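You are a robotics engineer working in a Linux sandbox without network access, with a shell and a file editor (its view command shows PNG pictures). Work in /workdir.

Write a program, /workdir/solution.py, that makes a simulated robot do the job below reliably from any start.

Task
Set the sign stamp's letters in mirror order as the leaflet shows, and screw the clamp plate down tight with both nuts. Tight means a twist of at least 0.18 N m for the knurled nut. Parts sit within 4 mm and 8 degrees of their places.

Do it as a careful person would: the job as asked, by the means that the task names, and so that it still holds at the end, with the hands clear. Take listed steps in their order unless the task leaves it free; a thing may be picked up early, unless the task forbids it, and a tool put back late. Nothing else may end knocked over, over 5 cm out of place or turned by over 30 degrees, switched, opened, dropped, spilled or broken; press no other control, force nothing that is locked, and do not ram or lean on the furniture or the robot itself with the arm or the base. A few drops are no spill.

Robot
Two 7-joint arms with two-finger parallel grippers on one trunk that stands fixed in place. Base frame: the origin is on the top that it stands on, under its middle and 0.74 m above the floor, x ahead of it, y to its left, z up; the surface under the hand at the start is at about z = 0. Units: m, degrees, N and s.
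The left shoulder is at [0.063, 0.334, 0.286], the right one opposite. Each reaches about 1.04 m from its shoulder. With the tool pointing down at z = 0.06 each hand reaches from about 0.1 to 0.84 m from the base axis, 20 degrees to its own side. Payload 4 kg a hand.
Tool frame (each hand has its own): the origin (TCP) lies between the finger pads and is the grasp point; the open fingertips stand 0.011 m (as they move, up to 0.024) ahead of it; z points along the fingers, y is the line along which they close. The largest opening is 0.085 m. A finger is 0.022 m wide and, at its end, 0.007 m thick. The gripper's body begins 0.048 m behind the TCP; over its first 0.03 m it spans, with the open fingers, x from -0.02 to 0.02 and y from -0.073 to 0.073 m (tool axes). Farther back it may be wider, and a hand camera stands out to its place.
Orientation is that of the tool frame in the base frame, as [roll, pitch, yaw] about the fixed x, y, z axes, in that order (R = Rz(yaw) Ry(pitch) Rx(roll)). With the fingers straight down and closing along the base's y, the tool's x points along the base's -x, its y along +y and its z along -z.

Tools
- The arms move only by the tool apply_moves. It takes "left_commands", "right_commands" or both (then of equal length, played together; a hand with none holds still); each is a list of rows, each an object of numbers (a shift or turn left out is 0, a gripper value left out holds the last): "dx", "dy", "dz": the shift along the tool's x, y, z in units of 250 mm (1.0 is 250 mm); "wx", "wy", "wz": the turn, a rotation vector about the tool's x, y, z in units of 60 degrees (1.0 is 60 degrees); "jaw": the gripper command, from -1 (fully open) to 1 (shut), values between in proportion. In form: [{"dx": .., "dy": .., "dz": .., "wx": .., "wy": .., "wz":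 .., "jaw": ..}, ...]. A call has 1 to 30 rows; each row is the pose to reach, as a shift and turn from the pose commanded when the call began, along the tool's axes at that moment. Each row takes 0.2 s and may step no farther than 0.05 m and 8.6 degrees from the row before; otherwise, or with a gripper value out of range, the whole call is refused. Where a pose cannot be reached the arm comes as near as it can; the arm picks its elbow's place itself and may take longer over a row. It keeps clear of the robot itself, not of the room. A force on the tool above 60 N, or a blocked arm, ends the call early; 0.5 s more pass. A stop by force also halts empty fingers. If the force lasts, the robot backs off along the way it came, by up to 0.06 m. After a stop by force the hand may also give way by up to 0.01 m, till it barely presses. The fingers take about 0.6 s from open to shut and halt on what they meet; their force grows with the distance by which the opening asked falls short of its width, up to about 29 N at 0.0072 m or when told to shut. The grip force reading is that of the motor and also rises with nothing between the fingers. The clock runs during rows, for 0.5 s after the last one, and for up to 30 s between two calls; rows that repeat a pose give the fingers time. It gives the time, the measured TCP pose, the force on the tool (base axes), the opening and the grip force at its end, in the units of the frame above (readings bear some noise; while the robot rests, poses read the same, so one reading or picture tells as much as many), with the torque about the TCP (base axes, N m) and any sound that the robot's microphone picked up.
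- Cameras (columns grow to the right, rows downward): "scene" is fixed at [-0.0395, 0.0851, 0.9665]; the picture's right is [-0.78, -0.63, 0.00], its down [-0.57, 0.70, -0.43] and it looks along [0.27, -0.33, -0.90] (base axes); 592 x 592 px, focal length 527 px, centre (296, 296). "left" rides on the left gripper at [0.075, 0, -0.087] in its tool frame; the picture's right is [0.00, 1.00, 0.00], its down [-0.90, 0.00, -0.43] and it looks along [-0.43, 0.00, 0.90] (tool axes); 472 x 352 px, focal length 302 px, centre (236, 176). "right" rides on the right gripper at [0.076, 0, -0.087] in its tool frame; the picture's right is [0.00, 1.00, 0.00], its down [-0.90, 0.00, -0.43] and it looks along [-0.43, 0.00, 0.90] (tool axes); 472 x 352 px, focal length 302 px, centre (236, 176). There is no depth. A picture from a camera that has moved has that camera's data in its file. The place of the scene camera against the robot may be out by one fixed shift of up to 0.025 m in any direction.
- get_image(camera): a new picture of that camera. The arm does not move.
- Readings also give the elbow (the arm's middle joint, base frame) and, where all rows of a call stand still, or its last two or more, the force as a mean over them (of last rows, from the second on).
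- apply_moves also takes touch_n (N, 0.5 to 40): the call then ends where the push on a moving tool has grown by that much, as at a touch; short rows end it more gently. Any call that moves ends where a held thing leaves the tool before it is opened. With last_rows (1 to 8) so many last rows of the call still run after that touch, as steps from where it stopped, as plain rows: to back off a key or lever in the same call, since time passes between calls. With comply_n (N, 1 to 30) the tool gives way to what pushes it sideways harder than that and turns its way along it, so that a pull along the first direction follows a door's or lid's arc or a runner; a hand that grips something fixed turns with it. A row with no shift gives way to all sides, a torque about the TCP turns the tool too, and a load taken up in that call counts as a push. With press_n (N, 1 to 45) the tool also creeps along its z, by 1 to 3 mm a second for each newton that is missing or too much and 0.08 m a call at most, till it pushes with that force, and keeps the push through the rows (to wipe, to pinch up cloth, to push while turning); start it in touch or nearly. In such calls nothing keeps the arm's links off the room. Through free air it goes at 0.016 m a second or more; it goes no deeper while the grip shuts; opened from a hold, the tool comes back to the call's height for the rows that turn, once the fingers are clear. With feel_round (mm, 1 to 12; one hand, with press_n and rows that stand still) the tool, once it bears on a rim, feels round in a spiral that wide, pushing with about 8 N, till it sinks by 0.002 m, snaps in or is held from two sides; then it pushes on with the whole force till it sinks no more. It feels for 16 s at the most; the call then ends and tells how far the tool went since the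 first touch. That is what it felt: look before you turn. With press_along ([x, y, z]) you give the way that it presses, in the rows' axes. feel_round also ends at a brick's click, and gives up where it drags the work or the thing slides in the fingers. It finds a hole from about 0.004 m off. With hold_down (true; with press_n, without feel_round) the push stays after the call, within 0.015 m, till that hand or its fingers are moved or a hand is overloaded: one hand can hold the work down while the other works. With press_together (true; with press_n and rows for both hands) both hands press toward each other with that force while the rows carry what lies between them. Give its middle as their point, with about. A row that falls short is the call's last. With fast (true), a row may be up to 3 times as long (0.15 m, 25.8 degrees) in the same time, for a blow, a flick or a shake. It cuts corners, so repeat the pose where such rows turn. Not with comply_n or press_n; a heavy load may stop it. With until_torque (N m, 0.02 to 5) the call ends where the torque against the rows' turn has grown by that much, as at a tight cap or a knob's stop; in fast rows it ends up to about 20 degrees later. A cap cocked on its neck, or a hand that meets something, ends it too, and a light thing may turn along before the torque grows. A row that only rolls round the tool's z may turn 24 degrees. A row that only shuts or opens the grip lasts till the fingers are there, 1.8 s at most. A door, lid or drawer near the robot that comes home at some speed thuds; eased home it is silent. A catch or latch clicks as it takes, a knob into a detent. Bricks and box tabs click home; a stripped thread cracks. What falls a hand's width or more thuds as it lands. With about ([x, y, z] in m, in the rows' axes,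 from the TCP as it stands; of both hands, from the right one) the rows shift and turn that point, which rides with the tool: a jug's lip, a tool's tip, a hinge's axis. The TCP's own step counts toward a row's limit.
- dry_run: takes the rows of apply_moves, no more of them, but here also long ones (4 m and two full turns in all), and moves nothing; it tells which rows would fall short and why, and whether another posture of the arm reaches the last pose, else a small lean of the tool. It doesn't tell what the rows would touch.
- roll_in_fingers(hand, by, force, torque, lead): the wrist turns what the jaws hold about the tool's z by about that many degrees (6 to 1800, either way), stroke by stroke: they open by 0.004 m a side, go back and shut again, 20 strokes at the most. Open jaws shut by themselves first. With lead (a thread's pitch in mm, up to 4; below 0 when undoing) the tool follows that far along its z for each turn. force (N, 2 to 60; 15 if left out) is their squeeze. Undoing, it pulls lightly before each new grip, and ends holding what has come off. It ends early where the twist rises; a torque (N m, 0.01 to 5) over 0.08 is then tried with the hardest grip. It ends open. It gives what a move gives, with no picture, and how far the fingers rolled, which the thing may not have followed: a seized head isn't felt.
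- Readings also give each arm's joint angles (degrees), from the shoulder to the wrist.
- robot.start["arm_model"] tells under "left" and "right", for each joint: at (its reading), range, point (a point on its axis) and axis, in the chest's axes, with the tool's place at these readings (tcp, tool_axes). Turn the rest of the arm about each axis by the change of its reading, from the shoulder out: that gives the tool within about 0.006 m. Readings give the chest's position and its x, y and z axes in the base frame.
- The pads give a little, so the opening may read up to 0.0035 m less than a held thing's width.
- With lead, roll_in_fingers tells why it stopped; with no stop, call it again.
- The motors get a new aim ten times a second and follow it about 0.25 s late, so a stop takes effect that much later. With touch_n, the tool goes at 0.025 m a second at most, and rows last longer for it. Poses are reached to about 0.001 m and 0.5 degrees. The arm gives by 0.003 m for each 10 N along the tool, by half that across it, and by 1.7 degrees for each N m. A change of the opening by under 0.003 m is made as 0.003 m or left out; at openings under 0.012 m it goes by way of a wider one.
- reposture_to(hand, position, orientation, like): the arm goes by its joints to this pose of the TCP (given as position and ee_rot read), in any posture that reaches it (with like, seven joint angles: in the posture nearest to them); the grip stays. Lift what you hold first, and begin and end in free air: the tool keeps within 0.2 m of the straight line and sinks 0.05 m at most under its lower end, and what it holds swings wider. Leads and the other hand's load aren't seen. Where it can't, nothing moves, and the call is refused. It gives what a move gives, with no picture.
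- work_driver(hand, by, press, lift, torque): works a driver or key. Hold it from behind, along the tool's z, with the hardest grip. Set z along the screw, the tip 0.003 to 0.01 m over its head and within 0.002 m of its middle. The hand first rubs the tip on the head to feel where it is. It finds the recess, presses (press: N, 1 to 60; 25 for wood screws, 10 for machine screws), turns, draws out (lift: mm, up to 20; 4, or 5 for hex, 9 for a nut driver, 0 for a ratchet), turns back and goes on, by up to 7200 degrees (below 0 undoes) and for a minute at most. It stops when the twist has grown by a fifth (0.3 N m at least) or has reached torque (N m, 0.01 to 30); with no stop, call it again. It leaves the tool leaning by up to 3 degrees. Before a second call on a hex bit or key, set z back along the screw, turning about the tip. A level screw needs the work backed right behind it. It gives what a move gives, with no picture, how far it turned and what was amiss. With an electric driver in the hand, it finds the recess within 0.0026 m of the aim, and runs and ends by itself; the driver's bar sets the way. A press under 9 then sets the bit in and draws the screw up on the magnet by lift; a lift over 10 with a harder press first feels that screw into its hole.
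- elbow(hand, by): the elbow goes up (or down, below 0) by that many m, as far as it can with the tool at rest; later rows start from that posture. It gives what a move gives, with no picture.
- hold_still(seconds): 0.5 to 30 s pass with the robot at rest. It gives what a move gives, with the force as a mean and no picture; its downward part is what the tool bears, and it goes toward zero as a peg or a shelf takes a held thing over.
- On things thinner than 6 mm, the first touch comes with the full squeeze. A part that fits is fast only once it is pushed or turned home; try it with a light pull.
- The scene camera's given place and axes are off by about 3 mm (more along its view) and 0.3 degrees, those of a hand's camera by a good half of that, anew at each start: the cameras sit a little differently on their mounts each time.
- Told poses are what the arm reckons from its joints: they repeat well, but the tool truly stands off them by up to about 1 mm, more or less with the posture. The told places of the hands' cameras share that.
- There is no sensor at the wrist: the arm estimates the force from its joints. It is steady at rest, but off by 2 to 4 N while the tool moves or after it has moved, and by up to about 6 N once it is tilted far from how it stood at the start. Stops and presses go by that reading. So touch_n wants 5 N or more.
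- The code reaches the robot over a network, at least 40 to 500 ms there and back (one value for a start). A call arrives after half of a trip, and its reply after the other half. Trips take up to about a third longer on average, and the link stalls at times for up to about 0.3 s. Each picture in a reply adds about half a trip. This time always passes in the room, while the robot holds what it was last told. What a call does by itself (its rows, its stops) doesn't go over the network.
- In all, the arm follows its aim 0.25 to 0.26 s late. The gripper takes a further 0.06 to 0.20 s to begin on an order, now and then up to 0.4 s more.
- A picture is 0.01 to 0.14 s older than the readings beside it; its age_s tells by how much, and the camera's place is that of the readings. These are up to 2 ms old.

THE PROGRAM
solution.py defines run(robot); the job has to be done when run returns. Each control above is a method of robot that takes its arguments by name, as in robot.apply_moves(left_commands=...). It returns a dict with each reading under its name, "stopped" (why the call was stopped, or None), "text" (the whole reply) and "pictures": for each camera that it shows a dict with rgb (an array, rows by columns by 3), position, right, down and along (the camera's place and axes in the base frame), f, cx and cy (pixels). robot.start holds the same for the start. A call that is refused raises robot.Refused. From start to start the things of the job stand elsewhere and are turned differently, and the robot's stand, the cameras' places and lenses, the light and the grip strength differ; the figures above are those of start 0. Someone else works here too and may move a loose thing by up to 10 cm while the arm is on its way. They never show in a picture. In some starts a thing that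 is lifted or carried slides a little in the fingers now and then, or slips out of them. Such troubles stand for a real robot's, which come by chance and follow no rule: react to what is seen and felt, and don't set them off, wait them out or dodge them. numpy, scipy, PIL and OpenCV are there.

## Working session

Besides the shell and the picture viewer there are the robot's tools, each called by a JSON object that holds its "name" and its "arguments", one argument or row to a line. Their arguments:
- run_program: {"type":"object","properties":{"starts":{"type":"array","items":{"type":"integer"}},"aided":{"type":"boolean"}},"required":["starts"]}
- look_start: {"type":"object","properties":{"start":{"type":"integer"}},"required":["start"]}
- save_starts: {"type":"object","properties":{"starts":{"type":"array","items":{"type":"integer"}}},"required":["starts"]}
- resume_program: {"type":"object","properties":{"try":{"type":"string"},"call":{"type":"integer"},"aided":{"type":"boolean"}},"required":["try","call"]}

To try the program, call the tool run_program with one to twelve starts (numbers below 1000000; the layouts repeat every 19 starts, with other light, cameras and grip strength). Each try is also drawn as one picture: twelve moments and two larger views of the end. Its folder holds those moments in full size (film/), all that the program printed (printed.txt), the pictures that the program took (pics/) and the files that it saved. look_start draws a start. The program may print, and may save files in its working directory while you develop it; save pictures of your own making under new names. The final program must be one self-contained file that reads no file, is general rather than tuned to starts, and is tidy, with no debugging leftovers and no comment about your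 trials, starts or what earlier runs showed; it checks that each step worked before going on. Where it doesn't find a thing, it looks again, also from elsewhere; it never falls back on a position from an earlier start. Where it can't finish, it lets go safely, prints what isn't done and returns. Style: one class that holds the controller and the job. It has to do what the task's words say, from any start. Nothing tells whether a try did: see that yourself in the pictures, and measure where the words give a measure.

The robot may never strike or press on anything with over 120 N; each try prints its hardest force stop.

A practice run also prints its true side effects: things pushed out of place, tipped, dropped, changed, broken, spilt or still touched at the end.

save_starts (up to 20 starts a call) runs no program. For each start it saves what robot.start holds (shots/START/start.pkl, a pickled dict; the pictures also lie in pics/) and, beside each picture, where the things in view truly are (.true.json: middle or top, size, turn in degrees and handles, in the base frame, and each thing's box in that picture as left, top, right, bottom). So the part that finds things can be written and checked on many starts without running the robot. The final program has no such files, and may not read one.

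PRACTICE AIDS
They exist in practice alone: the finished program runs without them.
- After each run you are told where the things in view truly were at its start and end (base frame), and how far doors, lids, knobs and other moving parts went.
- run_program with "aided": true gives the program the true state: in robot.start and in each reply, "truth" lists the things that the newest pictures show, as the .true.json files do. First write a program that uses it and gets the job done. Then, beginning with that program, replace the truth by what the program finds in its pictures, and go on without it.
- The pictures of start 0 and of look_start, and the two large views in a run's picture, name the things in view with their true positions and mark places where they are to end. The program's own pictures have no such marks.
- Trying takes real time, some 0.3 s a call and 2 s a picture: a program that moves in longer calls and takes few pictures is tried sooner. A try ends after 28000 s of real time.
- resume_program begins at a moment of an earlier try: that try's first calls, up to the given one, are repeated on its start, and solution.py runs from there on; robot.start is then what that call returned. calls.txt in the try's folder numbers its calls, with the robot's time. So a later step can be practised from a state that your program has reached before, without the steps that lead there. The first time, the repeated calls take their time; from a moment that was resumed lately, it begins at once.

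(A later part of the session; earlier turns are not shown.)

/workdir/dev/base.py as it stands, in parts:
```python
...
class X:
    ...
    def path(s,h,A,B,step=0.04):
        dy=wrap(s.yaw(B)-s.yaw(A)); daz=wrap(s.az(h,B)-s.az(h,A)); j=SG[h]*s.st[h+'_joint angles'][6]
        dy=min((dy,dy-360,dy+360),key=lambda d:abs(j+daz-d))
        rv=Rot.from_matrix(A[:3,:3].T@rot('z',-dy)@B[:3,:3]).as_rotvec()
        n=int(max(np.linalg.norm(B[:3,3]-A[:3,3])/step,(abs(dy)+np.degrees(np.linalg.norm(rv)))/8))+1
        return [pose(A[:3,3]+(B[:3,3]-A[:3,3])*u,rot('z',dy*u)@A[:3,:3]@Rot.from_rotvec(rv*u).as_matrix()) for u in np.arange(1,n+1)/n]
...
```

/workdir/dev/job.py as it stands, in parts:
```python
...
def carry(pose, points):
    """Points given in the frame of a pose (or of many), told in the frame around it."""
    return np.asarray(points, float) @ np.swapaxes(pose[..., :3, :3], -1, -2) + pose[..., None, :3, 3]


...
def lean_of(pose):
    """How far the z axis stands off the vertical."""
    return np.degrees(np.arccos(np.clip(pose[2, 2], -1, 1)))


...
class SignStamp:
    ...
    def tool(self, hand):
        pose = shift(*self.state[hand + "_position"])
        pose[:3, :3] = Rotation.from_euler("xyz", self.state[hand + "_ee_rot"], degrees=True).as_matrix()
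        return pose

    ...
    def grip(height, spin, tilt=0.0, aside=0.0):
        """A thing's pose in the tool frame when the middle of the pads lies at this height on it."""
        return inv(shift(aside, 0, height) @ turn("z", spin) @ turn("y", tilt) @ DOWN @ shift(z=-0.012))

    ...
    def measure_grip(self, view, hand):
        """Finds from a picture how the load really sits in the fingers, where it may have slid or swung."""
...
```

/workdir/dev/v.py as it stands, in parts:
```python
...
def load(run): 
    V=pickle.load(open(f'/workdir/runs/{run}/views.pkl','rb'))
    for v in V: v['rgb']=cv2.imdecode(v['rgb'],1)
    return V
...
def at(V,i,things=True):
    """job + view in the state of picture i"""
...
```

```bash
cd /workdir && cat dev/build.sh dev/dbg.py dev/ed.py dev/v.py dev/x4.py dev/t12.py dev/t13.py; ls runs | tail -20
```

```text
#!/bin/bash
# build.sh [debug-file] : solution.py = src + optional debug tail
cd /workdir; cat src/[0-9]*.py > dev/job.py; cat dev/job.py "$@" > solution.py; python -m py_compile solution.py


import pickle, time, traceback
np.set_printoptions(precision=2, suppress=True, linewidth=250)
def fmt(w):
    if isinstance(w,np.ndarray): return str(w.round(4 if abs(w).max()<1 else 2).tolist()) if w.shape!=(4,4) else 'P(%.4f %.4f %.4f y%.1f l%.1f)'%(*w[:3,3],yaw_of(w),min(lean_of(w),180-lean_of(w)))
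    if isinstance(w,(float,np.floating)): return '%.4g'%w
    if isinstance(w,SimpleNamespace): return 'view%d'%w.number if hasattr(w,'told') else 'way(%s %s %s)'%(w.hand,fmt(w.thing),fmt(w.grasp)) if hasattr(w,'hover') else '%s:%s:%s'%(w.kind,w.glyph,w.state)
    if isinstance(w,(list,tuple)): return '['+' '.join(map(fmt,w[:6]))+']'
    return '' if callable(w) else str(w)
class Dev(SignStamp):
    def __init__(s,robot):
        s.log=open('log.txt','w'); s.depth=0; s.pics=[]; super().__init__(robot)
    def trace(s,*w):
        s.log.write('%3d %6.1f %s%s\n'%(s.robot.n,s.state['t'],' '*s.depth,' '.join(map(fmt,w)))); s.log.flush()
    def view_of(s,cam,p):
        v=super().view_of(cam,p)
        q=dict(p); q['rgb']=cv2.imencode('.png',p['rgb'])[1]
        s.pics.append(dict(q,truth=s.robot.last_truth() if hasattr(s.robot,'last_truth') else None,hand=cam,number=v.number,state={k:x for k,x in s.state.items() if k not in('pictures','truth','text','arm_model')},mount=dict(s.mount),tint=dict(s.table_tint),things=[dict(vars(t)) for t in s.things if t.state!='gone']))
        return v
    def play(s,h,poses,opening=None,**o):
        r=super().play(h,poses,opening,**o)
        if r or set(o)-{'until_torque'}: 
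            e=to_vector(inv(poses[-1])@s.tool(h))*[1e3,1e3,1e3,1,1,1]
            s.trace('play',h,len(poses),o,'err',e.round(1),'F',np.array(s.state[h+'_force']),'w',s.opening(h),r or '',{k:v for k,v in s.state.items() if not k.startswith(('left','right','chest')) and k not in('t','text','pictures','stopped','truth')} or '')
        return r
    def measure_grip(s,view,h):
        g=s.held[h].grip; r=super().measure_grip(view,h); l=s.held[h]
        s.trace('grip',view,r,(to_vector(inv(g)@l.grip)*[1e3,1e3,1e3,1,1,1]).round(1),'sup',s.last); return r
    def measure_bed(s,view):
        g=s.bed.pose; r=super().measure_bed(view)
        s.trace('bed',view,r,(to_vector(inv(g)@s.bed.pose)*[1e3,1e3,1e3,1,1,1]).round(1)[[0,1,5]],'sup',s.last); return r
    def fit(s,*a,**k):
        r=super().fit(*a,**k); s.last=r[1:]; return r
    def observe(s,h):
        v=super().observe(h); s.trace('observe',h,v,''.join(sorted((t.glyph or t.kind.lower())[0] for t in s.known()))); return v
    def calibrate(s,h):
        super().calibrate(h); s.trace('mount',h,(to_vector(s.mount[h])*[1e3,1e3,1e3,1,1,1]).round(2),s.last,s.bed and s.bed.pose)
    def raise_elbow(s,h,a):
        t=s.state['t']; j=s.state[h+'_joint angles']; T=s.tool(h); super().raise_elbow(h,a)
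        if s.state['t']>t: s.trace('elbow',h,'dt',s.state['t']-t,j[2],'->',s.state[h+'_joint angles'][2],'moved',norm(s.tool(h)[:3,3]-T[:3,3]),s.state['stopped'] or '')
    def can_follow(s,h,p):
        r=super().can_follow(h,p)
        if not r: s.trace('DRY FAIL',h,s.to_polar(h,s.tool(h)),s.to_polar(h,p[-1]))
        return r
    def fly(s,h,goal,*a,**k):
        r=super().fly(h,goal,*a,**k)
        if not r: s.trace('FLY FAIL',h,goal)
        return r
def wrapped(name):
    def f(s,*a,**k):
        s.trace(name,*a); s.depth+=1
        try: r=getattr(SignStamp,name)(s,*a,**k)
        finally: s.depth-=1
        if r is False: s.trace('FAILED',name)
        return r
    return f
for n in 'set_stamp set_plate set_nut take put_aside park survey unwind reposture feel_in forget'.split()+[n for n in('seat_stamp','seat_plate','screw_nut','rescue','finish') if hasattr(SignStamp,n)]: setattr(Dev,n,wrapped(n))
class Tap:
    def __init__(s,r): s.r=r; s.t=r.start.get('truth'); s.n=0; s.sounds=[]
    def last_truth(s): return s.t
    def __getattr__(s,k):
        f=getattr(s.r,k)
        if k in('start','Refused'): return f
        def g(*a,**kw):
            s.n+=1; r=f(*a,**kw); s.t=r.get('truth') or s.t
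            for line in r['text'].splitlines():
                if any(w in line for w in('sound','thud','crack','click','heard')): s.job.trace('SOUND',line[:200])
            return r
        return g
def run(robot):
    robot=Tap(robot); s=robot.job=Dev(robot); c=time.process_time()
    try: s.do_job(); print('end t',s.state['t'],'cpu %.0f'%(time.process_time()-c))
    except Exception: s.trace(traceback.format_exc()); print(traceback.format_exc()[-600:])
    finally: pickle.dump(s.pics,open('views.pkl','wb'))
H,C,P,L,F,T,G,JB='src/00_head.py','src/10_control.py','src/20_plan.py','src/30_look.py','src/35_find.py','src/37_track.py','src/40_grasp.py','src/50_job.py'
def sub(f,a,b,n=1):
    s=open(f).read(); assert a in s,(f,a); open(f,'w').write(s.replace(a,b) if n==0 else s.replace(a,b,n))
def between(f,a,b,new):
    s=open(f).read(); i=s.index(a); j=s.index(b,i+1) if b else len(s); open(f,'w').write(s[:i]+new+s[j:])
import sys,pickle,cv2,numpy as np
sys.path.insert(0,'/workdir/dev')
from job import *
np.set_printoptions(precision=3,suppress=True,linewidth=200)
NS=SimpleNamespace
def load(run): 
    V=pickle.load(open(f'/workdir/runs/{run}/views.pkl','rb'))
    for v in V: v['rgb']=cv2.imdecode(v['rgb'],1)
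    return V
class Fake:
    def __init__(s,st): s.start=st
def at(V,i,things=True):
    """job + view in the state of picture i"""
    v=V[i]; J=SignStamp(Fake(v['state'])); J.mount=dict(v['mount']); J.table_tint=dict(v['tint'])
    if things:
        J.things=[NS(**t) for t in v['things']]
        for t in J.things:
            if t.kind in('bed','plate','leaflet'): setattr(J,t.kind,t)
            if t.state=='held': J.held[t.hand]=t
    w=J.view_of(v['hand'],v); w.rgb=v['rgb']; return J,w
def sheet(ims,cols,name='a'):
    ims=list(ims)
    while len(ims)%cols: ims.append(ims[0]*0)
    cv2.imwrite(f'/workdir/dev/{name}.png',np.vstack([np.hstack(ims[i:i+cols]) for i in range(0,len(ims),cols)]))
def label(im,t): im=np.ascontiguousarray(im); cv2.putText(im,str(t),(3,13),0,.45,(255,255,0),1); return im
if __name__=='__main__':
    V=load(sys.argv[1]); sc=float(sys.argv[4])
    sheet([label(cv2.resize(V[i]['rgb'][...,::-1],(int(472*sc),int(352*sc)),interpolation=cv2.INTER_CUBIC),i) for i in eval(sys.argv[2])],int(sys.argv[3]))

class X(Dev):
    def do_job(s):
        s.get_ready()
        for y,gl in ROWS[:1]:
            for i,g in enumerate(gl[:3]): s.set_stamp(g,y,i)
        R=np.random.default_rng(int(abs(s.bed.pose[0,3])*1e6)); done=[]
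        todo=[(t.kind,t.glyph) for t in s.known() if t.kind!='plate']
        for k,(kind,g) in enumerate(todo):
            try: h=s.fetch(kind,g,shift(0.03,0.021,POCKET_FLOOR))
            except RuntimeError as e: s.trace(str(e)); continue
            l=s.held[h]; where=('table','bed','table','plate','bed')[k%5] if kind=='stamp' else ('bed','table')[k%2]
            if where=='table': G=shift(*R.uniform(-.01,.01,2),R.uniform(-.02,.03))@s.tool(h)
            else:
                base=s.bed.pose if where=='bed' else s.plate.pose@shift(z=-.014)
                G=base@flat(R.uniform(-.08,.08),R.uniform(-.03,.03),R.uniform(-20,20),.066)@inv(l.grip)
                if not s.travel(h,G): G=s.tool(h)
            s.straight(h,G); a=R.uniform(0,6.3); d=np.r_[np.cos(a),np.sin(a),0]*R.uniform(0,.015)
            s.play(h,[shift(*d*(j+1))@G for j in range(3)],.06); s.held[h]=None; l.state='gone'
            s.trace('DROP',kind,g,where,G)
            for j in range(3):
                pol=s.to_polar(h,shift(*G[:2,3],(.2,.14,.17)[j])@DOWN); pol[3]=np.clip(s.to_polar(h,G)[3]+(0,-60,60)[j],-150,150)
                if s.travel(h,s.from_polar(h,pol)[0],.085): s.look(h); s.pics[-1]['drop']=(k,kind,g,where)
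Dev=X
import sys,time; sys.path.insert(0,'/workdir/dev')
from t11 import *
from multiprocessing import Pool
def work(r):
    rows=[]; V=load(r); last=None; earlier=[]
    for i in [i for i,v in enumerate(V) if 'drop' in v]:
        if V[i]['drop']!=last: earlier=[]; last=V[i]['drop']
        J,w=at(V,i); t0=time.process_time()
        kn=J.known(state=('loose','set','fixed'))
        out=[t for k in('stamp','nut') for t in J.strays_in(w,k,kn,earlier)]; dt=time.process_time()-t0; earlier=out
        T=[t for t in V[i]['truth'] if 'stamp' in t['name'] or 'nut' in t['name']]
        for t in out:
            m=carry(t.pose,[[0,0,.0185 if t.kind=='stamp' else .005]])[0]
            tr=min([x for x in T if t.kind in x['name']] or [dict(centre=[9,9,9],name='-')],key=lambda x:norm(m-x['centre']))
            e=norm(m-tr['centre'])*1e3; tl=lean_of(t.pose); tt=tr.get('tilt',0)
            if t.kind=='nut': tl=min(tl,180-tl); tt=min(tt,180-tt)
            rows.append(dict(r=r,i=i,n=len(t.sights),kind=t.kind,e=e,dt=abs(tl-tt),tl=tl,tt=tt,sup=t.support,ev=t.evidence,fill=t.filled,cpu=dt,px=J.pixel_size(w,m),z=tr['centre'][2],im=wire(J,w,t,2)))
    return rows
if __name__=='__main__':
    cv2.setNumThreads(1)
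    rows=sum(Pool(2).map(work,('022_start4','022_start7','022_start10')),[])
    ok=lambda x:x['e']<5 and x['dt']<16
    print('cpu',np.percentile([x['cpu'] for x in rows],[50,100]))
    for k in('stamp','nut'):
      for n in (1,2,3):
        a=[x for x in rows if x['kind']==k and x['n']==n]; g=[x for x in a if ok(x)]
        if g: print(k,n,len(g),'/',len(a),'sup',np.percentile([x['sup'] for x in g],[0,5,50]),'fill',np.percentile([x['fill'] for x in g],[0,5,50]),'e',np.percentile([x['e'] for x in g],[50,90]),'dt',np.percentile([x['dt'] for x in g],[50,90]))
    bad=sorted([x for x in rows if not ok(x)],key=lambda x:-x['n'])
    sheet([label(x['im'],'%s:%d n%d e%.0f t%.0f/%.0f'%(x['r'][9:],x['i'],x['n'],x['e'],x['tl'],x['tt'])) for x in bad[:32]],8)
    print([(round(x['sup'],2),round(float(x['fill']),2)) for x in bad[:32]])
import sys,re; sys.path.insert(0,'/workdir/dev')
from v import *
def over(J,w,items,z=1.5):
    im=cv2.resize(w.rgb[...,::-1],None,fx=z,fy=z,interpolation=cv2.INTER_CUBIC)
    for t,pose,others in items:
        P,px,ac,cl=J.match_edges(w,J.outline(t.kind,t.glyph),pose,1.5,others)
        for u,m,c in zip(J.project(w,carry(pose,P)),px,cl): cv2.circle(im,tuple(((u*z-.5)*16).astype(int).tolist()),18,(255,0,0) if c>.3 and norm(u-m)<1 else (0,255,255),-1,cv2.LINE_AA,4)
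    return im
if __name__=='__main__':
    ims=[]
    for r in ('021_start5','021_start6'):
        V=load(r); L=open(f'runs/{r}/log.txt').read()
        for i in map(int,re.findall(r'bed view(\d+) .*\n.*check nut',L)):
            J,w=at(V,i); J.measure_bed(w); S=J.known(state=('set',)); O=lambda x:[s for t in S if t is not x for s in J.opaque(t)]
            tb=[t for t in V[i]['truth'] if t['name']=='type bed'][0]; print(r,i,J.bed.pose[:2,3],yaw_of(J.bed.pose),tb['centre'],tb['yaw'])
            ims.append(over(J,w,[(J.bed,J.bed.pose,O(None))]+[(t,J.pose_of(t),O(t)) for t in S if t.kind!='stamp']))
    sheet(ims,2)
014_start12
014_start17
014_start2
014_start5
014_start8
014_start9
015_start0
015_start2
016_start0
017_start0
018_start0
019_start0
020_start0
021_start3
021_start4
021_start5
021_start6
022_start10
022_start4
022_start7
```

```bash
cd /workdir && head -c 5000 runs/021_start3/log.txt; echo ......; tail -60 runs/021_start5/log.txt | cut -c1-220; ls runs/021_start5
```

```text
  2    3.8 survey
  2    3.8  park right
  8   15.3  observe left view3 AFGIIPSd
 11   19.4  observe left view4 AFGIIPRSdp
 14   23.0  observe left view5 AFGIIPRSdp
 17   26.6  observe left view6 AFGIIPRSdnp
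 20   30.1  observe left view7 AFGIIPRSdnp
 20   30.1  park left
 25   39.2  elbow right dt 2.1 135.7 -> 131.4 moved 0.000755 
 26   39.2  observe right view8 AFGIIPRRSddnp
 29   42.3  observe right view9 AFGIIPRRSddnp
 32   45.5  observe right view10 AFGIINPRRSddnnp
 35   48.9  observe right view11 AFGIINPRRSddnnp
 38   52.9  observe right view12 AFGIINPRRSddnnp
 42   63.0 elbow right dt 1.2 47 -> 37.2 moved 0.0005745 
 43   63.0 observe right view13 AFGIINPRRSddnnp
 46   70.2 elbow right dt 2.4 66.1 -> 18 moved 0.0002236 
 47   70.2 observe right view14 AFGIINPRRSddnnp
 50   76.2 elbow right dt 1.3 43.3 -> 33.9 moved 0.0001 
 51   76.2 observe right view15 AFGIINPRRSddnnp
 51   76.2 mount right [1.87, -0.28, -1.44, -0.21, -0.2, -0.12] [0.9412 603] P(0.2462 0.0012 -0.0000 y-91.7 l0.0)
 51   76.2 park right
 56   89.4 elbow left dt 1.7 -25.9 -> -1.1 moved 0.0004583 
 57   89.4 observe left view16 AFGIINPRRSddnnp
 60   94.3 elbow left dt 0.9 24.2 -> 24.1 moved 0.0001732 
 61   94.3 observe left view17 AFGIINPRRSddnnp
 64  100.2 elbow left dt 1.9 52.3 -> 24.5 moved 0.0002 
 65  100.2 observe left view18 AFGIINPRRSddnnp
 65  100.2 mount left [-0.8, 1.34, -1.75, -0.11, -0.04, -0.01] [0.9501 604] P(0.2463 0.0020 -0.0000 y-91.7 l0.0)
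 65  100.2 set_stamp G 0.021 0
 68  102.7  observe left view19 AFGIINPRRSddnnp
 68  102.7  take way(left stamp:G:loose P(0.1303 0.0811 0.0410 y4.7 l0.0))
 70  106.6   play left 11 {'touch_n': 8.0} err [0.7, 0.4, -0.1, 0.2, 0.1, 0.0] F [-2.1, 0.2, 1.4] w 0.0357  
 73  110.5  seat_stamp left 0.021 0
 76  113.6   grip view20 True [1.1, -0.3, 1.3, 0.1, -0.6, -0.0] sup [0.9091 99]
 76  113.6   bed view20 True [-0.0, -0.7, -0.0] sup [0.8158 152]
 78  118.7   play left 15 {'touch_n': 6.0} err [-0.5, 0.1, -1.1, 0.0, -0.1, 0.1] F [-1.7, 0.2, 4.4] w 0.0219  
 79  119.9   play left 3 {'touch_n': 6.0} err [-0.3, -0.2, 0.2, 0.0, 0.1, -0.1] F [-0.3, -0.3, 3.8] w 0.0219  
 83  123.9   bed view21 True [-0.2, 0.6, 0.1] sup [0.9641 167]
 83  123.9   check stamp G 0.816 [-0.049, -0.1846, 0.0058, 0.21, -0.2215, -0.5429]
 83  123.9 set_stamp N 0.021 1
 83  123.9  park left
 88  131.0  observe right view22 AFIINPRRSddnnp
 88  131.0  take way(right stamp:N:loose P(0.4049 -0.3027 0.0410 y-162.9 l0.0))
 90  134.7   play right 10 {'touch_n': 8.0} err [-0.4, -0.4, 0.1, 0.0, 0.0, -0.2] F [-0.3, -1.3, -0.5] w 0.0363  
 93  138.4   play right 4 {} err [-0.2, -0.2, 0.3, 0.0, 0.0, -0.2] F [-1.0, 1.9, -1.4] w 0 stopped in row 4 (right hand): the held thing left the tool; the commanded pose is now the measured one {'stopped in row 4 (right hand)': 'the held thing left the tool; the commanded pose is now the measured one'}
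 93  138.4  FAILED take
 93  138.4  survey  0
 97  146.2   observe right view23 AFIIPRRSddnnp
100  148.6   observe right view24 AFIIPRRSddnnp
103  151.1   observe right view25 AFIIPRRSddnnp
106  153.8   observe right view26 AFIIPRRSddnnp
109  158.8   elbow right dt 2.1 34.4 -> 19.3 moved 0.0008 
110  158.8   observe right view27 AFIIPRRSddnnp
110  158.8   park right
115  167.5   observe left view28 AFIIPRRSddnnp
118  170.0   observe left view29 AFIIPRRSddnnp
121  172.4   observe left view30 AFIIPRRSddnnp
124  175.1   observe left view31 AFIIPRRSddnnp
127  177.9   observe left view32 AFIIPRRSddnnp
127  177.9  survey  1
130  185.2   elbow left dt 2.4 129.6 -> 122.5 moved 0.0007874 
131  185.2   observe left view33 AFIIPRRSddnnp
134  188.4   observe left view34 AFIIPRRSddnnp
137  191.1   observe left view35 AFIIPRRSddnnp
140  194.1   observe left view36 AFIIPRRSddnnp
143  196.9   observe left view37 AFIIPRRSddnnp
143  196.9   park left
148  202.7   observe right view38 AFIIPRRSddnnp
151  206.6   observe right view39 AFIIPRRSddnnp
154  210.4   observe right view40 AFIIPRRSddnnp
157  213.8   observe right view41 AFIIPRRSddnnp
160  218.4   observe right view42 AFIIPRRSddnnp
160  218.4  survey  1
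163  226.3   elbow right dt 2.6 -61.9 -> -60.7 moved 0.0005657 
164  226.3   observe right view43 AFIIPRRSddnnp
167  228.9   observe right view44 AFIIPRRSddnnp
170  231.0   observe right view45 AFIIPRRSddnnp
173  237.0   elbow right dt 2.8 -103.3 -> -66.9 moved 0.0001414 
174  237.0   observe right view46 AFIIPRRSddnnp
177  240.6   observe right view47 AFIIPRRSddnnp
177  240.6   park right
182  248.8   elbow left dt 2 128.2 -> 122.4 moved 0.0004123 
183  248.8   observe left view48 AFIIPRRSddnnp
186  251.7   observe left view49 AFIIPRRSddnnp
189  257.6   elbow left dt 3.5 93.3 -> 15.8 moved 0.0002236 
190  257.6   observe left view50 AFIIPRRSddnnp
193  260.6   observe left view51 AFIIPRRSddnnp
196  262.6   observe left view52 AFIIPRRSddnnp
196  262.6 Traceback (most recent call last):
  File "solution.py", line 1433, in run
    try: s.do_job(); print('end t',s.state['t'],'cpu %.0f'%(time.process_time()-c))
   ......
492  687.8   stroke 15 -56.25 23.9 23.9 [0.2, -0.4, 0.2] -29.3
496  694.4   stroke 16 -78.75 23.9 23.9 [0.2, -0.6, 0.0] -22.5
500  700.4   stroke 17 -56.25 23.9 23.9 [0.4, -0.4, -0.2] -28.6
504  707.4   stroke 18 -78.75 23.9 25.8 [0.0, -0.5, -0.1] -22.5
508  713.1   stroke 19 -45 25.5 24.7 [0.2, -0.1, 0.1] -31.9
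512  719.4   stroke 20 -56.25 25.8 24.7 [-0.2, 0.2, -0.4] -25.6
516  725.7   stroke 21 -67.5 24.7 25.5 [0.3, 0.2, 0.3] -23.9
520  732.4   stroke 22 -78.75 24.7 25.5 [0.0, -0.2, -0.7] -20.4
524  738.1   stroke 23 -45 25.5 24.7 [-0.2, -0.5, -0.3] -29.9
528  744.5   stroke 24 -56.25 25.5 24.7 [-0.1, -0.0, -0.6] -26.6
532  750.9   stroke 25 -67.5 24.7 25.8 [-0.6, 0.2, -0.2] -23.6
534  752.4   bed view72 True [2.1, -0.0, -0.4] sup [0.8796 113]
534  752.4   check nut None 0.6719 [1.74, 2.43, 0.15, -0.08, 0.03, 0.0]
534  752.4 set_nut 0.1
537  759.6  elbow left dt 2.8 -67.5 -> -17.9 moved 0.0002449 
538  759.6  observe left view73 n
538  759.6  take way(left nut:None:loose P(0.1314 0.2197 0.0257 y180.0 l35.0))
540  763.5   play left 10 {'touch_n': 8.0} err [-0.0, 0.4, -0.7, -0.2, 0.1, 0.0] F [-0.4, 0.0, -1.7] w 0.0388  
543  767.0  put_aside left P(0.1000 0.0000 0.0250 y0.0 l0.0)
546  769.1   observe left view74 
546  769.1   grip view74 True [0.8, 0.7, -2.8, -0.1, 0.4, 0.0] sup [0.8158 38]
548  772.9   play left 10 {'touch_n': 6.0} err [0.3, -0.6, -0.1, -0.0, 0.0, 0.2] F [-1.1, -1.0, -1.4] w 0.0258  
552  776.2   observe left view75 n
552  776.2  park left
559  785.3  observe right view76 n
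559  785.3  take way(right nut:None:loose P(0.2058 0.2038 0.0265 y120.0 l0.0))
561  789.1   play right 10 {'touch_n': 8.0} err [-0.2, 0.0, -0.2, -0.1, -0.2, -0.0] F [-1.1, -1.2, 1.7] w 0.0388  
564  792.8  screw_nut right 0.1
567  794.2   grip view77 True [0.3, 0.5, 0.5, -1.0, 0.1, -0.0] sup [0.7536 69]
567  794.2   bed view77 True [0.3, 0.8, -0.0] sup [0.7928 100]
569  797.2   play right 5 {'touch_n': 6.0} err [0.7, 0.2, -7.8, 0.1, -0.3, -0.1] F [-2.6, -2.6, 1.2] w 0.0251 stopped in row 4 (right hand): the force on the tool changed by as much as was asked; the commanded pose now l
569  797.2   nut touch 0.0118
569  797.2   feel_in right 3
570  802.1    play right 2 {'press_n': 8.0, 'feel_round': 3} err [-0.8, 2.5, 5.8, -0.1, 0.3, 0.1] F [-2.0, -1.7, 1.6] w 0.0239 stopped in row 2 (right hand): it sank and bears again, or is held from two sides; the comman
571  805.8   play right 7 {'press_n': 5.0} err [-0.4, -0.1, 0.7, 0.0, 0.1, 0.1] F [-3.9, -2.5, 5.7] w 0.0239  
571  805.8   nut started 0.005283
576  814.5   stroke 0 -56.25 25.5 25.5 [1.9, 0.4, -2.4] 19
580  821.2   stroke 1 -67.5 25.5 25.5 [0.7, -0.4, -1.2] 4.8
584  828.1   stroke 2 -78.75 24.3 23.9 [1.7, 0.2, -1.7] -4.2
588  834.4   stroke 3 -56.25 23.9 23.9 [-0.6, -0.0, -1.0] 6.4
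592  841.8   stroke 4 -78.75 23.9 23.9 [1.8, 0.5, -0.5] 0
596  847.8   stroke 5 -56.25 23.9 23.9 [-0.6, -0.1, -0.6] 7.3
600  854.5   stroke 6 -78.75 23.9 23.9 [-0.2, 0.1, 0.1] 0.9
604  860.8   stroke 7 -56.25 23.9 23.9 [-0.3, -0.0, -0.4] 7.6
608  867.7   stroke 8 -78.75 23.9 23.9 [-0.6, -0.1, -0.4] 3.9
612  875.6   stroke 9 -56.25 23.9 23.9 [0.1, -0.3, -0.1] 10.3
616  882.4   stroke 10 -78.75 23.9 23.9 [-0.0, 0.4, 0.1] 5.3
620  888.7   stroke 11 -56.25 23.9 23.9 [-0.0, 0.4, -0.1] 11.1
624  895.3   stroke 12 -78.75 23.9 23.9 [0.1, -0.2, 0.1] 6.7
628  901.6   stroke 13 -56.25 23.9 23.9 [0.1, -0.3, -0.1] 12.7
632  909.7   stroke 14 -78.75 23.9 23.9 [-0.0, 0.1, 0.0] 8.3
636  916.1   stroke 15 -56.25 23.9 23.9 [0.2, -0.1, -0.2] 17.6
640  923.3   stroke 16 -78.75 23.9 23.9 [-0.4, -0.3, -0.2] 7.9
644  929.6   stroke 17 -56.25 23.9 23.9 [0.5, -0.0, -0.4] 15.4
648  937.0   stroke 18 -78.75 23.9 25.5 [0.4, 0.4, -0.3] 7.1
652  943.3   stroke 19 -45 25.8 24.3 [-0.0, -0.4, 0.1] 18.7
656  950.2   stroke 20 -67.5 24.3 25.8 [0.1, 0.3, 0.2] 10.3
658  951.8   bed view78 True [0.4, 0.9, -0.4] sup [0.7961 79]
658  951.8   check nut None 0.8413 [0.3856, 0.034, 0.0288, -0.0079, 0.0699, -0.0002]
658  951.8 park right
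calls.txt
film
film.png
log.txt
pics
printed.txt
solution.py
views.pkl
```

View /workdir/dev/a.png

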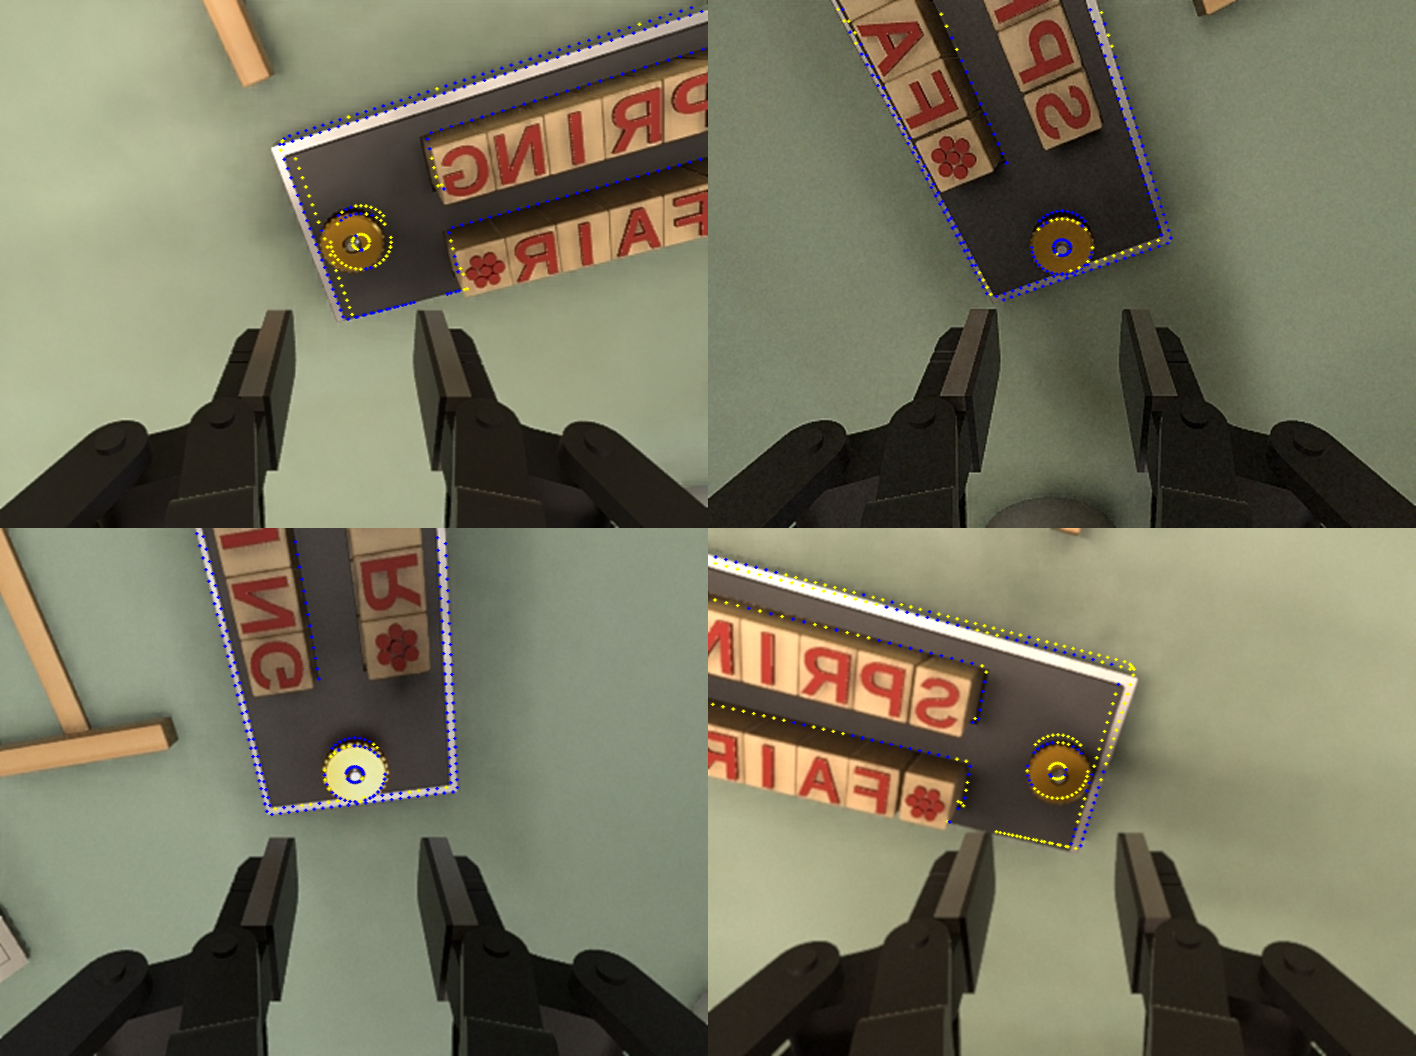

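```bash
cd /workdir && grep -h "check " runs/021_start[56]/log.txt runs/022*/log.txt | cut -c12-120; grep -h "grip view" runs/021_start[56]/log.txt | cut -c12-100 | head -40; cat runs/021_start5/printed.txt | tail -5; nproc; free -g
```

```text
  check stamp G 0.8343 [-0.7167, 0.0486, -0.003, 0.1671, -0.0411, 0.4532]
  check stamp N 0.9297 [0.5465, 0.0638, -0.0438, 0.256, 0.4123, 0.1609]
  check stamp I 0.9364 [1.76, 0.25, 0.04, 0.28, 0.03, 0.0]
  check stamp R 0.826 [0.6126, 0.1723, -0.1046, 0.3273, 0.3558, -0.1876]
  check stamp P 0.8393 [-0.0233, 0.4344, 0.0632, 0.1907, -0.0411, -0.4872]
  check stamp S 0.9347 [-0.6774, 0.156, 0.0134, 0.2248, -0.0785, -0.053]
  check stamp daisy 0.8769 [1.84, -0.72, -0.2, -0.02, 0.31, 0.09]
  check stamp R 0.8172 [1.27, -0.52, -0.16, 0.04, 0.27, 0.29]
  check stamp I 0.8809 [1.58, -0.81, -0.19, -0.1, 0.4, -0.18]
  check stamp A 0.967 [-0.2766, 0.2022, -0.0175, 0.1267, 0.0776, -0.6011]
  check stamp F 0.9123 [-0.1915, 0.4663, 0.0122, 0.2758, -0.012, 0.0119]
  check stamp daisy 0.8147 [-0.9286, -0.1035, -0.1084, 0.1228, -0.0894, 0.0726]
  check plate None 0.9241 [1.34, -0.21, -0.56, 0.01, 0.57, 0.38]
  check nut None 0.6719 [1.74, 2.43, 0.15, -0.08, 0.03, 0.0]
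  check nut None 0.8413 [0.3856, 0.034, 0.0288, -0.0079, 0.0699, -0.0002]
  check stamp G 0.9213 [0.3853, 0.1783, -0.1767, 0.2309, 0.4798, 0.0828]
  check stamp N 0.828 [-0.04, -0.11, 0.09, 0.24, -0.16, 1.19]
  check stamp I 0.9451 [-0.2137, 0.3261, 0.0601, -0.0686, 0.0504, -0.3111]
  check stamp R 0.8593 [0.7522, 0.0416, -0.0794, 0.2923, 0.5606, 0.0065]
  check stamp P 0.8699 [1.13, 0.01, -0.16, 0.3, 0.4, 0.13]
  check stamp S 0.8681 [0.2797, 0.0633, -0.2025, 0.1913, 0.3571, -0.1801]
  check stamp daisy 0.6215 [-0.4015, -0.1261, -0.0759, 0.1294, 0.0393, -0.1555]
  check stamp R 0.8006 [-0.1838, 0.3596, -0.0291, 0.286, -0.053, -0.3796]
  check stamp I 0.7186 [-0.207, -0.5194, 0.0255, -0.0596, 0.0494, 0.4221]
  check stamp A 0.8048 [0.2, -0.24, -0.08, 0.03, 0.01, 2.37]
  check stamp F 0.9352 [1.26, 0.19, -0.18, 0.36, 0.54, -0.23]
  check stamp daisy 0.6896 [0.17, -1.09, 0.09, 0.13, -0.14, 1.34]
  check plate None 0.962 [1.0, 0.11, -0.19, 0.11, -0.05, -0.18]
  check nut None 0.8889 [0.4651, 0.4672, 0.0022, 0.0005, 0.0383, -0.0001]
  check nut None 0.8033 [-1.78, 0.76, 0.08, 0.01, 0.01, -0.0]
  check stamp G 0.753 [0.229, 0.1984, -0.0223, 0.3106, -0.037, 0.1649]
  check stamp N 0.856 [0.7805, -0.0372, -0.0484, 0.2181, 0.4024, 0.3359]
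  check stamp I 0.891 [-0.6803, -0.7991, 0.041, -0.1586, 0.0108, 0.5431]
  check stamp G 0.8005 [-0.3709, 0.4303, 0.0475, 0.0331, 0.1034, -0.2002]
  check stamp N 0.816 [0.4484, -0.7467, -0.1154, -0.1455, 0.3726, -0.0995]
  check stamp I 0.8062 [1.5, 0.07, -0.16, -0.0, 0.28, -0.63]
  check stamp G 0.9207 [0.7764, -0.3879, -0.0414, -0.2041, 0.2808, -0.2603]
  check stamp N 0.7897 [0.8672, 0.127, -0.0992, -0.0982, 0.0496, 0.3119]
  check stamp I 0.9047 [1.26, -0.48, -0.11, -0.08, 0.29, 0.64]
  grip view17 True [-1.7, -0.3, -1.6, 1.4, -0.5, -0.1] sup [0.2345 132]
  grip view20 True [0.2, 0.0, 0.2, -0.1, 0.1, 0.1] sup [0.8654 104]
  grip view23 True [-0.9, -0.4, 0.3, 0.3, 0.3, 0.0] sup [0.9252 129]
  grip view26 True [-0.6, -0.1, -5.1, -0.0, 0.2, -0.1] sup [0.4373 112]
  grip view29 True [-4.5, -0.8, -0.9, 0.3, -0.0, -0.1] sup [0.2346 157]
  grip view32 True [-1.4, 0.3, -0.1, -0.1, -0.0, 0.0] sup [0.909 121]
  grip view35 True [0.1, 1.0, -0.7, -0.6, -0.0, -0.0] sup [0.7368 76]
  grip view38 True [0.1, 0.1, -0.3, 0.0, 0.3, -0.1] sup [0.9149 122]
  grip view41 True [-4.9, -0.9, -2.1, 0.5, -0.7, -0.1] sup [0.201 119]
  grip view44 True [-1.0, -1.1, -0.2, 0.4, 0.1, -0.2] sup [0.7945 121]
  grip view47 True [-2.6, -0.8, -0.5, 0.4, -0.2, -0.1] sup [0.895 86]
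  grip view50 True [-1.3, 0.1, -1.8, -0.1, -0.2, 0.1] sup [0.4012 139]
  grip view51 True [-0.1, -0.4, 0.8, 0.1, -0.3, 0.1] sup [0.8776 129]
  grip view54 True [-1.2, 0.0, 0.1, -0.2, 0.1, 0.0] sup [0.8378 127]
  grip view57 True [1.1, 2.2, -1.1, -0.4, 0.4, 0.2] sup [0.9091 90]
  grip view60 True [-0.2, 0.2, -0.2, -0.0, 1.7, -0.0] sup [0.8003 79]
  grip view61 True [1.4, -0.1, -0.3, 0.0, -1.8, 0.0] sup [0.9179 76]
  grip view62 True [-1.6, 0.1, -0.0, -0.0, 1.6, -0.0] sup [0.8119 79]
  grip view63 True [2.7, -0.9, -1.2, 0.4, -1.2, 0.1] sup [0.8978 93]
  grip view65 True [0.5, -0.2, -1.3, -0.0, 0.4, 0.0] sup [0.9095 81]
  grip view68 True [0.3, 0.3, 0.3, -0.0, 0.1, -0.1] sup [0.89 260]
  grip view71 True [-0.3, 0.3, 0.7, -0.8, -0.0, 0.0] sup [0.7313 67]
  grip view74 True [0.8, 0.7, -2.8, -0.1, 0.4, 0.0] sup [0.8158 38]
  grip view77 True [0.3, 0.5, 0.5, -1.0, 0.1, -0.0] sup [0.7536 69]
  grip view19 True [2.4, 0.2, 1.3, -0.1, -2.8, -0.0] sup [0.7894 99]
  grip view22 True [-1.6, 1.3, -1.0, -0.3, 0.2, 0.1] sup [0.3127 163]
  grip view25 True [0.8, 0.8, -0.2, -0.4, 0.0, -0.0] sup [0.8176 98]
  grip view28 True [-2.7, 0.5, -1.1, -0.4, -0.7, -0.0] sup [0.8493 119]
  grip view31 True [-1.9, 0.2, -0.2, -0.1, 0.2, 0.0] sup [0.7829 91]
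  grip view34 True [-0.3, -0.0, 0.5, 0.1, 0.3, 0.1] sup [0.7944 96]
  grip view37 True [0.9, 0.0, -0.7, 0.0, 0.3, -0.0] sup [0.8419 79]
  grip view40 True [0.6, 0.0, -0.8, -0.2, 0.3, -0.0] sup [0.9265 111]
  grip view43 True [0.8, -0.1, -1.4, 0.1, 0.7, 0.0] sup [0.9325 81]
  grip view46 True [1.0, 0.2, -1.2, -0.0, -0.3, -0.1] sup [0.8801 106]
  grip view49 True [-2.2, 0.3, -0.5, -0.0, 0.4, 0.0] sup [0.8579 93]
  grip view52 True [-0.8, 0.5, -1.8, -0.3, -0.4, 0.2] sup [0.8556 90]
  grip view55 True [-0.2, 0.4, 0.7, 0.1, 0.3, 0.1] sup [0.9185 262]
  grip view58 True [-0.2, -2.2, -1.4, -2.4, -0.0, 0.0] sup [0.8352 69]
  grip view61 True [-0.1, 0.1, -0.8, -1.7, -0.3, 0.0] sup [0.8551 69]
  grip view63 True [0.0, -0.3, 0.7, 0.1, -0.1, 0.0] sup [0.8507 67]
end t 956.6 cpu 14
2
               total        used        free      shared  buff/cache   available
Mem:               3           0           3           0           0           3
Swap:              0           0           0
```

```bash
cd /workdir && cat > dev/t14.py <<'EOF'
import sys,re; sys.path.insert(0,'/workdir/dev')
from v import *
# measured grip against truth
for r in sys.argv[1:]:
    V=load(r); L=open(f'runs/{r}/log.txt').read()
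    for i in map(int,re.findall(r'grip view(\d+) ',L)):
        J,w=at(V,i); h=V[i]['hand']; l=J.held[h]; g=l.grip.copy()
        if not V[i]['truth']: continue
        T=[t for t in V[i]['truth'] if l.kind in t['name']]
        def err():
            m=carry(J.tool(h)@l.grip,[[0,0,{'stamp':.0175,'nut':.005,'plate':.003}[l.kind]]])[0]
            tr=min(T,key=lambda x:norm(m-x['centre'])); return ((m-tr['centre'])@J.tool(h)[:3,:3]*1e3).round(1),tr.get('tilt',0)
        e0=err(); J.measure_grip(w,h); e1=err()
        print(r,i,l.kind,l.glyph,'before',e0[0],'after',e1[0],'tilt',e1[1],'%.1f'%lean_of(J.tool(h)@l.grip))
EOF
python dev/t14.py 021_start5 021_start6; cat runs/021_start5/calls.txt | head -5; python - <<'EOF'
import sys; sys.path.insert(0,'/workdir/dev')
from v import *
V=load('021_start5')
for t in V[78]['truth']: print(t)
EOF
```

```text
021_start5 17 stamp G before [-1.9  0.   0.2] after [-0.9  1.8 -0.2] tilt 0 2.8
021_start5 20 stamp G before [-0.3  0.8  0.7] after [-0.6  0.8  0.4] tilt 0 0.2
021_start5 23 stamp N before [-0.4 -0.4  1. ] after [-1.2 -0.   0.6] tilt 0 0.3
021_start5 26 stamp I before [-0.4  0.3 -3.5] after [-0.3  0.2  2.2] tilt 1 0.2
021_start5 29 stamp R before [2.  0.3 1.2] after [-5.1  1.2  2.3] tilt 0 6.1
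021_start5 32 stamp P before [-0.5 -0.5  1. ] after [ 0.9 -0.2  1.1] tilt 0 0.1
021_start5 35 stamp S before [-0.2  0.   1.5] after [-0.7  1.4  2.1] tilt 0 0.3
021_start5 38 stamp S before [0.2 0.7 0.4] after [0.1 0.7 0.5] tilt 0 0.4
021_start5 41 stamp daisy before [1.9 0.4 0.4] after [-3.2  1.5  2.4] tilt 0 0.8
021_start5 44 stamp R before [-1.4 -0.7  0.8] after [-2.4  0.4  1.2] tilt 0 0.4
021_start5 47 stamp I before [-0.8 -0.2  1.8] after [-3.4  0.8  2.2] tilt 0 0.3
021_start5 50 stamp A before [-0.9  0.1 -0.2] after [0.5 0.2 1.4] tilt 0 0.1
021_start5 51 stamp A before [ 0.8 -0.   1.6] after [ 0.9 -0.4  0.9] tilt 0 0.5
021_start5 54 stamp F before [0.  0.6 1.2] after [1.2 0.7 1. ] tilt 0 0.3
021_start5 57 stamp daisy before [1.6 0.  0.8] after [-0.9 -1.2  2. ] tilt 1 0.2
021_start5 60 stamp daisy before [1.3 0.1 1. ] after [0.8 0.3 0.8] tilt 0 0.4
021_start5 61 stamp daisy before [1.4 1.  1.5] after [-0.3  0.9  3.4] tilt 2 0.7
021_start5 62 stamp daisy before [0.9 0.4 2.2] after [1.1 0.4 2.5] tilt 0 0.2
021_start5 63 stamp daisy before [ 1.8 -0.2  1.5] after [-0.8 -1.2  3.3] tilt 2 0.8
021_start5 65 stamp daisy before [1.  0.6 0.7] after [0.6 0.4 1.7] tilt 0 0.4
021_start5 68 plate None before [-0.1  0.   0.3] after [-0.4  0.3 -0. ] tilt 0 0.3
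021_start5 71 nut None before [ 1.9 -0.1  0.2] after [ 2.  -0.6 -0.5] tilt 0 0.1
021_start5 74 nut None before [-1.3  0.1 -0.8] after [-3.7  0.8  1. ] tilt 0 0.0
021_start5 77 nut None before [-0.   0.2 -0.2] after [ 0.4  0.8 -0.7] tilt 0 0.1
021_start6 19 stamp G before [ 0.2 -0.2  0.1] after [-1.2 -0.5  1. ] tilt 0 0.4
021_start6 22 stamp N before [-1.  -0.1 -0.1] after [0.6 1.2 0.8] tilt 0 0.1
021_start6 25 stamp I before [1.6 0.2 1.1] after [0.8 1.1 1.3] tilt 0 0.3
021_start6 28 stamp R before [ 0.1 -0.4  1.5] after [-2.5 -1.   2.1] tilt 1 0.8
021_start6 31 stamp P before [-0.4 -0.1  0.8] after [-2.3 -0.3  1.2] tilt 0 0.2
021_start6 34 stamp S before [-0.3  0.4  1.3] after [-0.6  0.5  1. ] tilt 0 0.2
021_start6 37 stamp daisy before [-0.6 -0.3  0.8] after [-1.4 -0.3  1.2] tilt 0 0.1
021_start6 40 stamp R before [-0.5 -0.1  0.9] after [-0.9 -0.   1.4] tilt 0 0.2
021_start6 43 stamp I before [-1.1 -0.5  0.8] after [-2.1 -0.6  2.2] tilt 0 0.5
021_start6 46 stamp A before [-0.1 -0.1  0.4] after [-1.1  0.1  1.8] tilt 0 0.2
021_start6 49 stamp F before [ 0.7 -0.6 -0.2] after [-1.5 -0.8  0.6] tilt 1 0.3
021_start6 52 stamp daisy before [-1.6  0.1  0.7] after [-2.4 -0.6  2.4] tilt 0 0.4
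021_start6 55 plate None before [-3.2 -0.3 -0.1] after [-3.4 -0.7 -0.8] tilt 0 0.2
021_start6 58 nut None before [-1.1 -0.9 -1.2] after [ 1.  -0.6 -0. ] tilt 0 2.8
021_start6 61 nut None before [ 0.2 -0.2 -0.6] after [ 0.4 -0.4  0.2] tilt 0 2.2
021_start6 63 nut None before [ 0.9 -0.9  0.2] after [ 0.5 -0.7 -0.4] tilt 2 0.2
1 2.0 s apply_moves
2 3.3 s apply_moves
3 3.6 s dry_run
4 5.7 s apply_moves
5 7.9 s apply_moves
{'name': 'type bed', 'centre': [0.304, 0.156, 0.018], 'size': [0.244, 0.09, 0.037], 'yaw': -136.0, 'tilt': 0, 'foot_top_z': [0.0, 0.037]}
{'name': 'letter s stamp', 'centre': [0.283, 0.107, 0.029], 'size': [0.02, 0.03, 0.037], 'yaw': -136.0, 'tilt': 0, 'foot_top_z': [0.011, 0.048]}
{'name': 'letter p stamp', 'centre': [0.298, 0.122, 0.029], 'size': [0.02, 0.03, 0.037], 'yaw': -136.0, 'tilt': 0, 'foot_top_z': [0.011, 0.048]}
{'name': 'letter r stamp', 'centre': [0.313, 0.135, 0.029], 'size': [0.02, 0.03, 0.037], 'yaw': -136.0, 'tilt': 0, 'foot_top_z': [0.011, 0.048]}
{'name': 'letter i stamp', 'centre': [0.297, 0.179, 0.029], 'size': [0.02, 0.03, 0.037], 'yaw': -136.0, 'tilt': 0, 'foot_top_z': [0.011, 0.048]}
{'name': 'letter n stamp', 'centre': [0.341, 0.163, 0.029], 'size': [0.02, 0.03, 0.037], 'yaw': -136.0, 'tilt': 0, 'foot_top_z': [0.011, 0.048]}
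{'name': 'letter g stamp', 'centre': [0.355, 0.176, 0.029], 'size': [0.02, 0.03, 0.037], 'yaw': -136.0, 'tilt': 0, 'foot_top_z': [0.011, 0.048]}
{'name': 'daisy stamp', 'centre': [0.326, 0.206, 0.029], 'size': [0.02, 0.03, 0.037], 'yaw': -136.0, 'tilt': 0, 'foot_top_z': [0.011, 0.048]}
{'name': 'letter f stamp', 'centre': [0.269, 0.152, 0.029], 'size': [0.02, 0.03, 0.037], 'yaw': -136.0, 'tilt': 0, 'foot_top_z': [0.011, 0.048]}
{'name': 'letter a stamp', 'centre': [0.283, 0.166, 0.029], 'size': [0.02, 0.03, 0.037], 'yaw': -136.0, 'tilt': 0, 'foot_top_z': [0.011, 0.048]}
{'name': 'letter i stamp', 'centre': [0.327, 0.149, 0.029], 'size': [0.02, 0.03, 0.037], 'yaw': -136.0, 'tilt': 0, 'foot_top_z': [0.011, 0.048]}
{'name': 'letter r stamp', 'centre': [0.312, 0.193, 0.029], 'size': [0.02, 0.03, 0.037], 'yaw': -136.0, 'tilt': 0, 'foot_top_z': [0.011, 0.048]}
{'name': 'daisy stamp', 'centre': [0.254, 0.137, 0.029], 'size': [0.02, 0.03, 0.037], 'yaw': 44.0, 'tilt': 0, 'foot_top_z': [0.011, 0.048]}
{'name': 'clamp plate', 'centre': [0.304, 0.157, 0.022], 'size': [0.232, 0.082, 0.006], 'yaw': -136.0, 'tilt': 0, 'foot_top_z': [0.019, 0.025]}
{'name': 'knurled nut', 'centre': [0.376, 0.226, 0.03], 'size': [0.026, 0.026, 0.01], 'yaw': -13.0, 'tilt': 0, 'foot_top_z': [0.025, 0.035]}
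{'name': 'knurled nut', 'centre': [0.232, 0.087, 0.03], 'size': [0.026, 0.026, 0.01], 'yaw': 71.0, 'tilt': 0, 'foot_top_z': [0.025, 0.035]}
```

```bash
cd /workdir && sed -i "s/'stamp':.0175/'stamp':.0185/" dev/t14.py && grep -n "aside=" runs/021_start5/solution.py runs/022_start4/solution.py; python dev/t14.py 022_start4 022_start7 022_start10 2>&1 | head -40; python dev/v.py 021_start5 "[17,23,26,29,41,47]" 3 1.0
```

```text
runs/021_start5/solution.py:969:    def grip(height, spin, tilt=0.0, aside=0.0):
runs/021_start5/solution.py:981:            return [self.grip(0.029, spin, aside=0.002) for spin in (0, 180)]
runs/021_start5/solution.py:1156:    def bring(self, hand, place, height, aside=0.0):
runs/022_start4/solution.py:1003:    def grip(height, spin, tilt=0.0, aside=0.0):
runs/022_start4/solution.py:1015:            return [self.grip(0.029, spin, aside=0.004) for spin in (0, 180)]
runs/022_start4/solution.py:1192:    def bring(self, hand, place, height, aside=0.0):
022_start4 19 stamp G before [-0.2  0.  -1. ] after [-0.7  0.5 -0.8] tilt 0 0.5
022_start4 22 stamp N before [-0.6  0.8  0.3] after [-0.4  2.3  0.7] tilt 0 0.4
022_start4 25 stamp I before [-1.7  0.1  0.5] after [-1.2  1.7  2.7] tilt 1 1.2
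022_start4 68 stamp daisy before [ 0.1  0.5 -0.4] after [ 0.2  0.9 -0.2] tilt 1 0.4
022_start4 71 stamp daisy before [ 1.   0.7 -0.4] after [-0.7  2.   2.1] tilt 0 0.4
022_start7 20 stamp G before [-2.2 -0.6 -0.2] after [ 0.6 -0.5  0.2] tilt 0 0.3
022_start7 24 stamp N before [ 0.1 -0.3 -0.4] after [-0.5  0.3  0.2] tilt 0 0.3
022_start7 27 stamp I before [ 0.7 -0.1 -0.6] after [-0.5 -0.3  0.2] tilt 0 0.2
022_start10 18 stamp G before [ 0.2 -0.  -0.2] after [0.1 0.1 0.1] tilt 0 0.1
022_start10 21 stamp N before [-0.6  0.6  0.6] after [-0.2  0.7  0.4] tilt 0 0.2
022_start10 24 stamp I before [-0.   0.   0.2] after [-1.3 -1.1  0.3] tilt 0 0.3
022_start10 67 stamp R before [ 0.5 -0.2 -1. ] after [0.4 0.5 0.6] tilt 0 0.2
```

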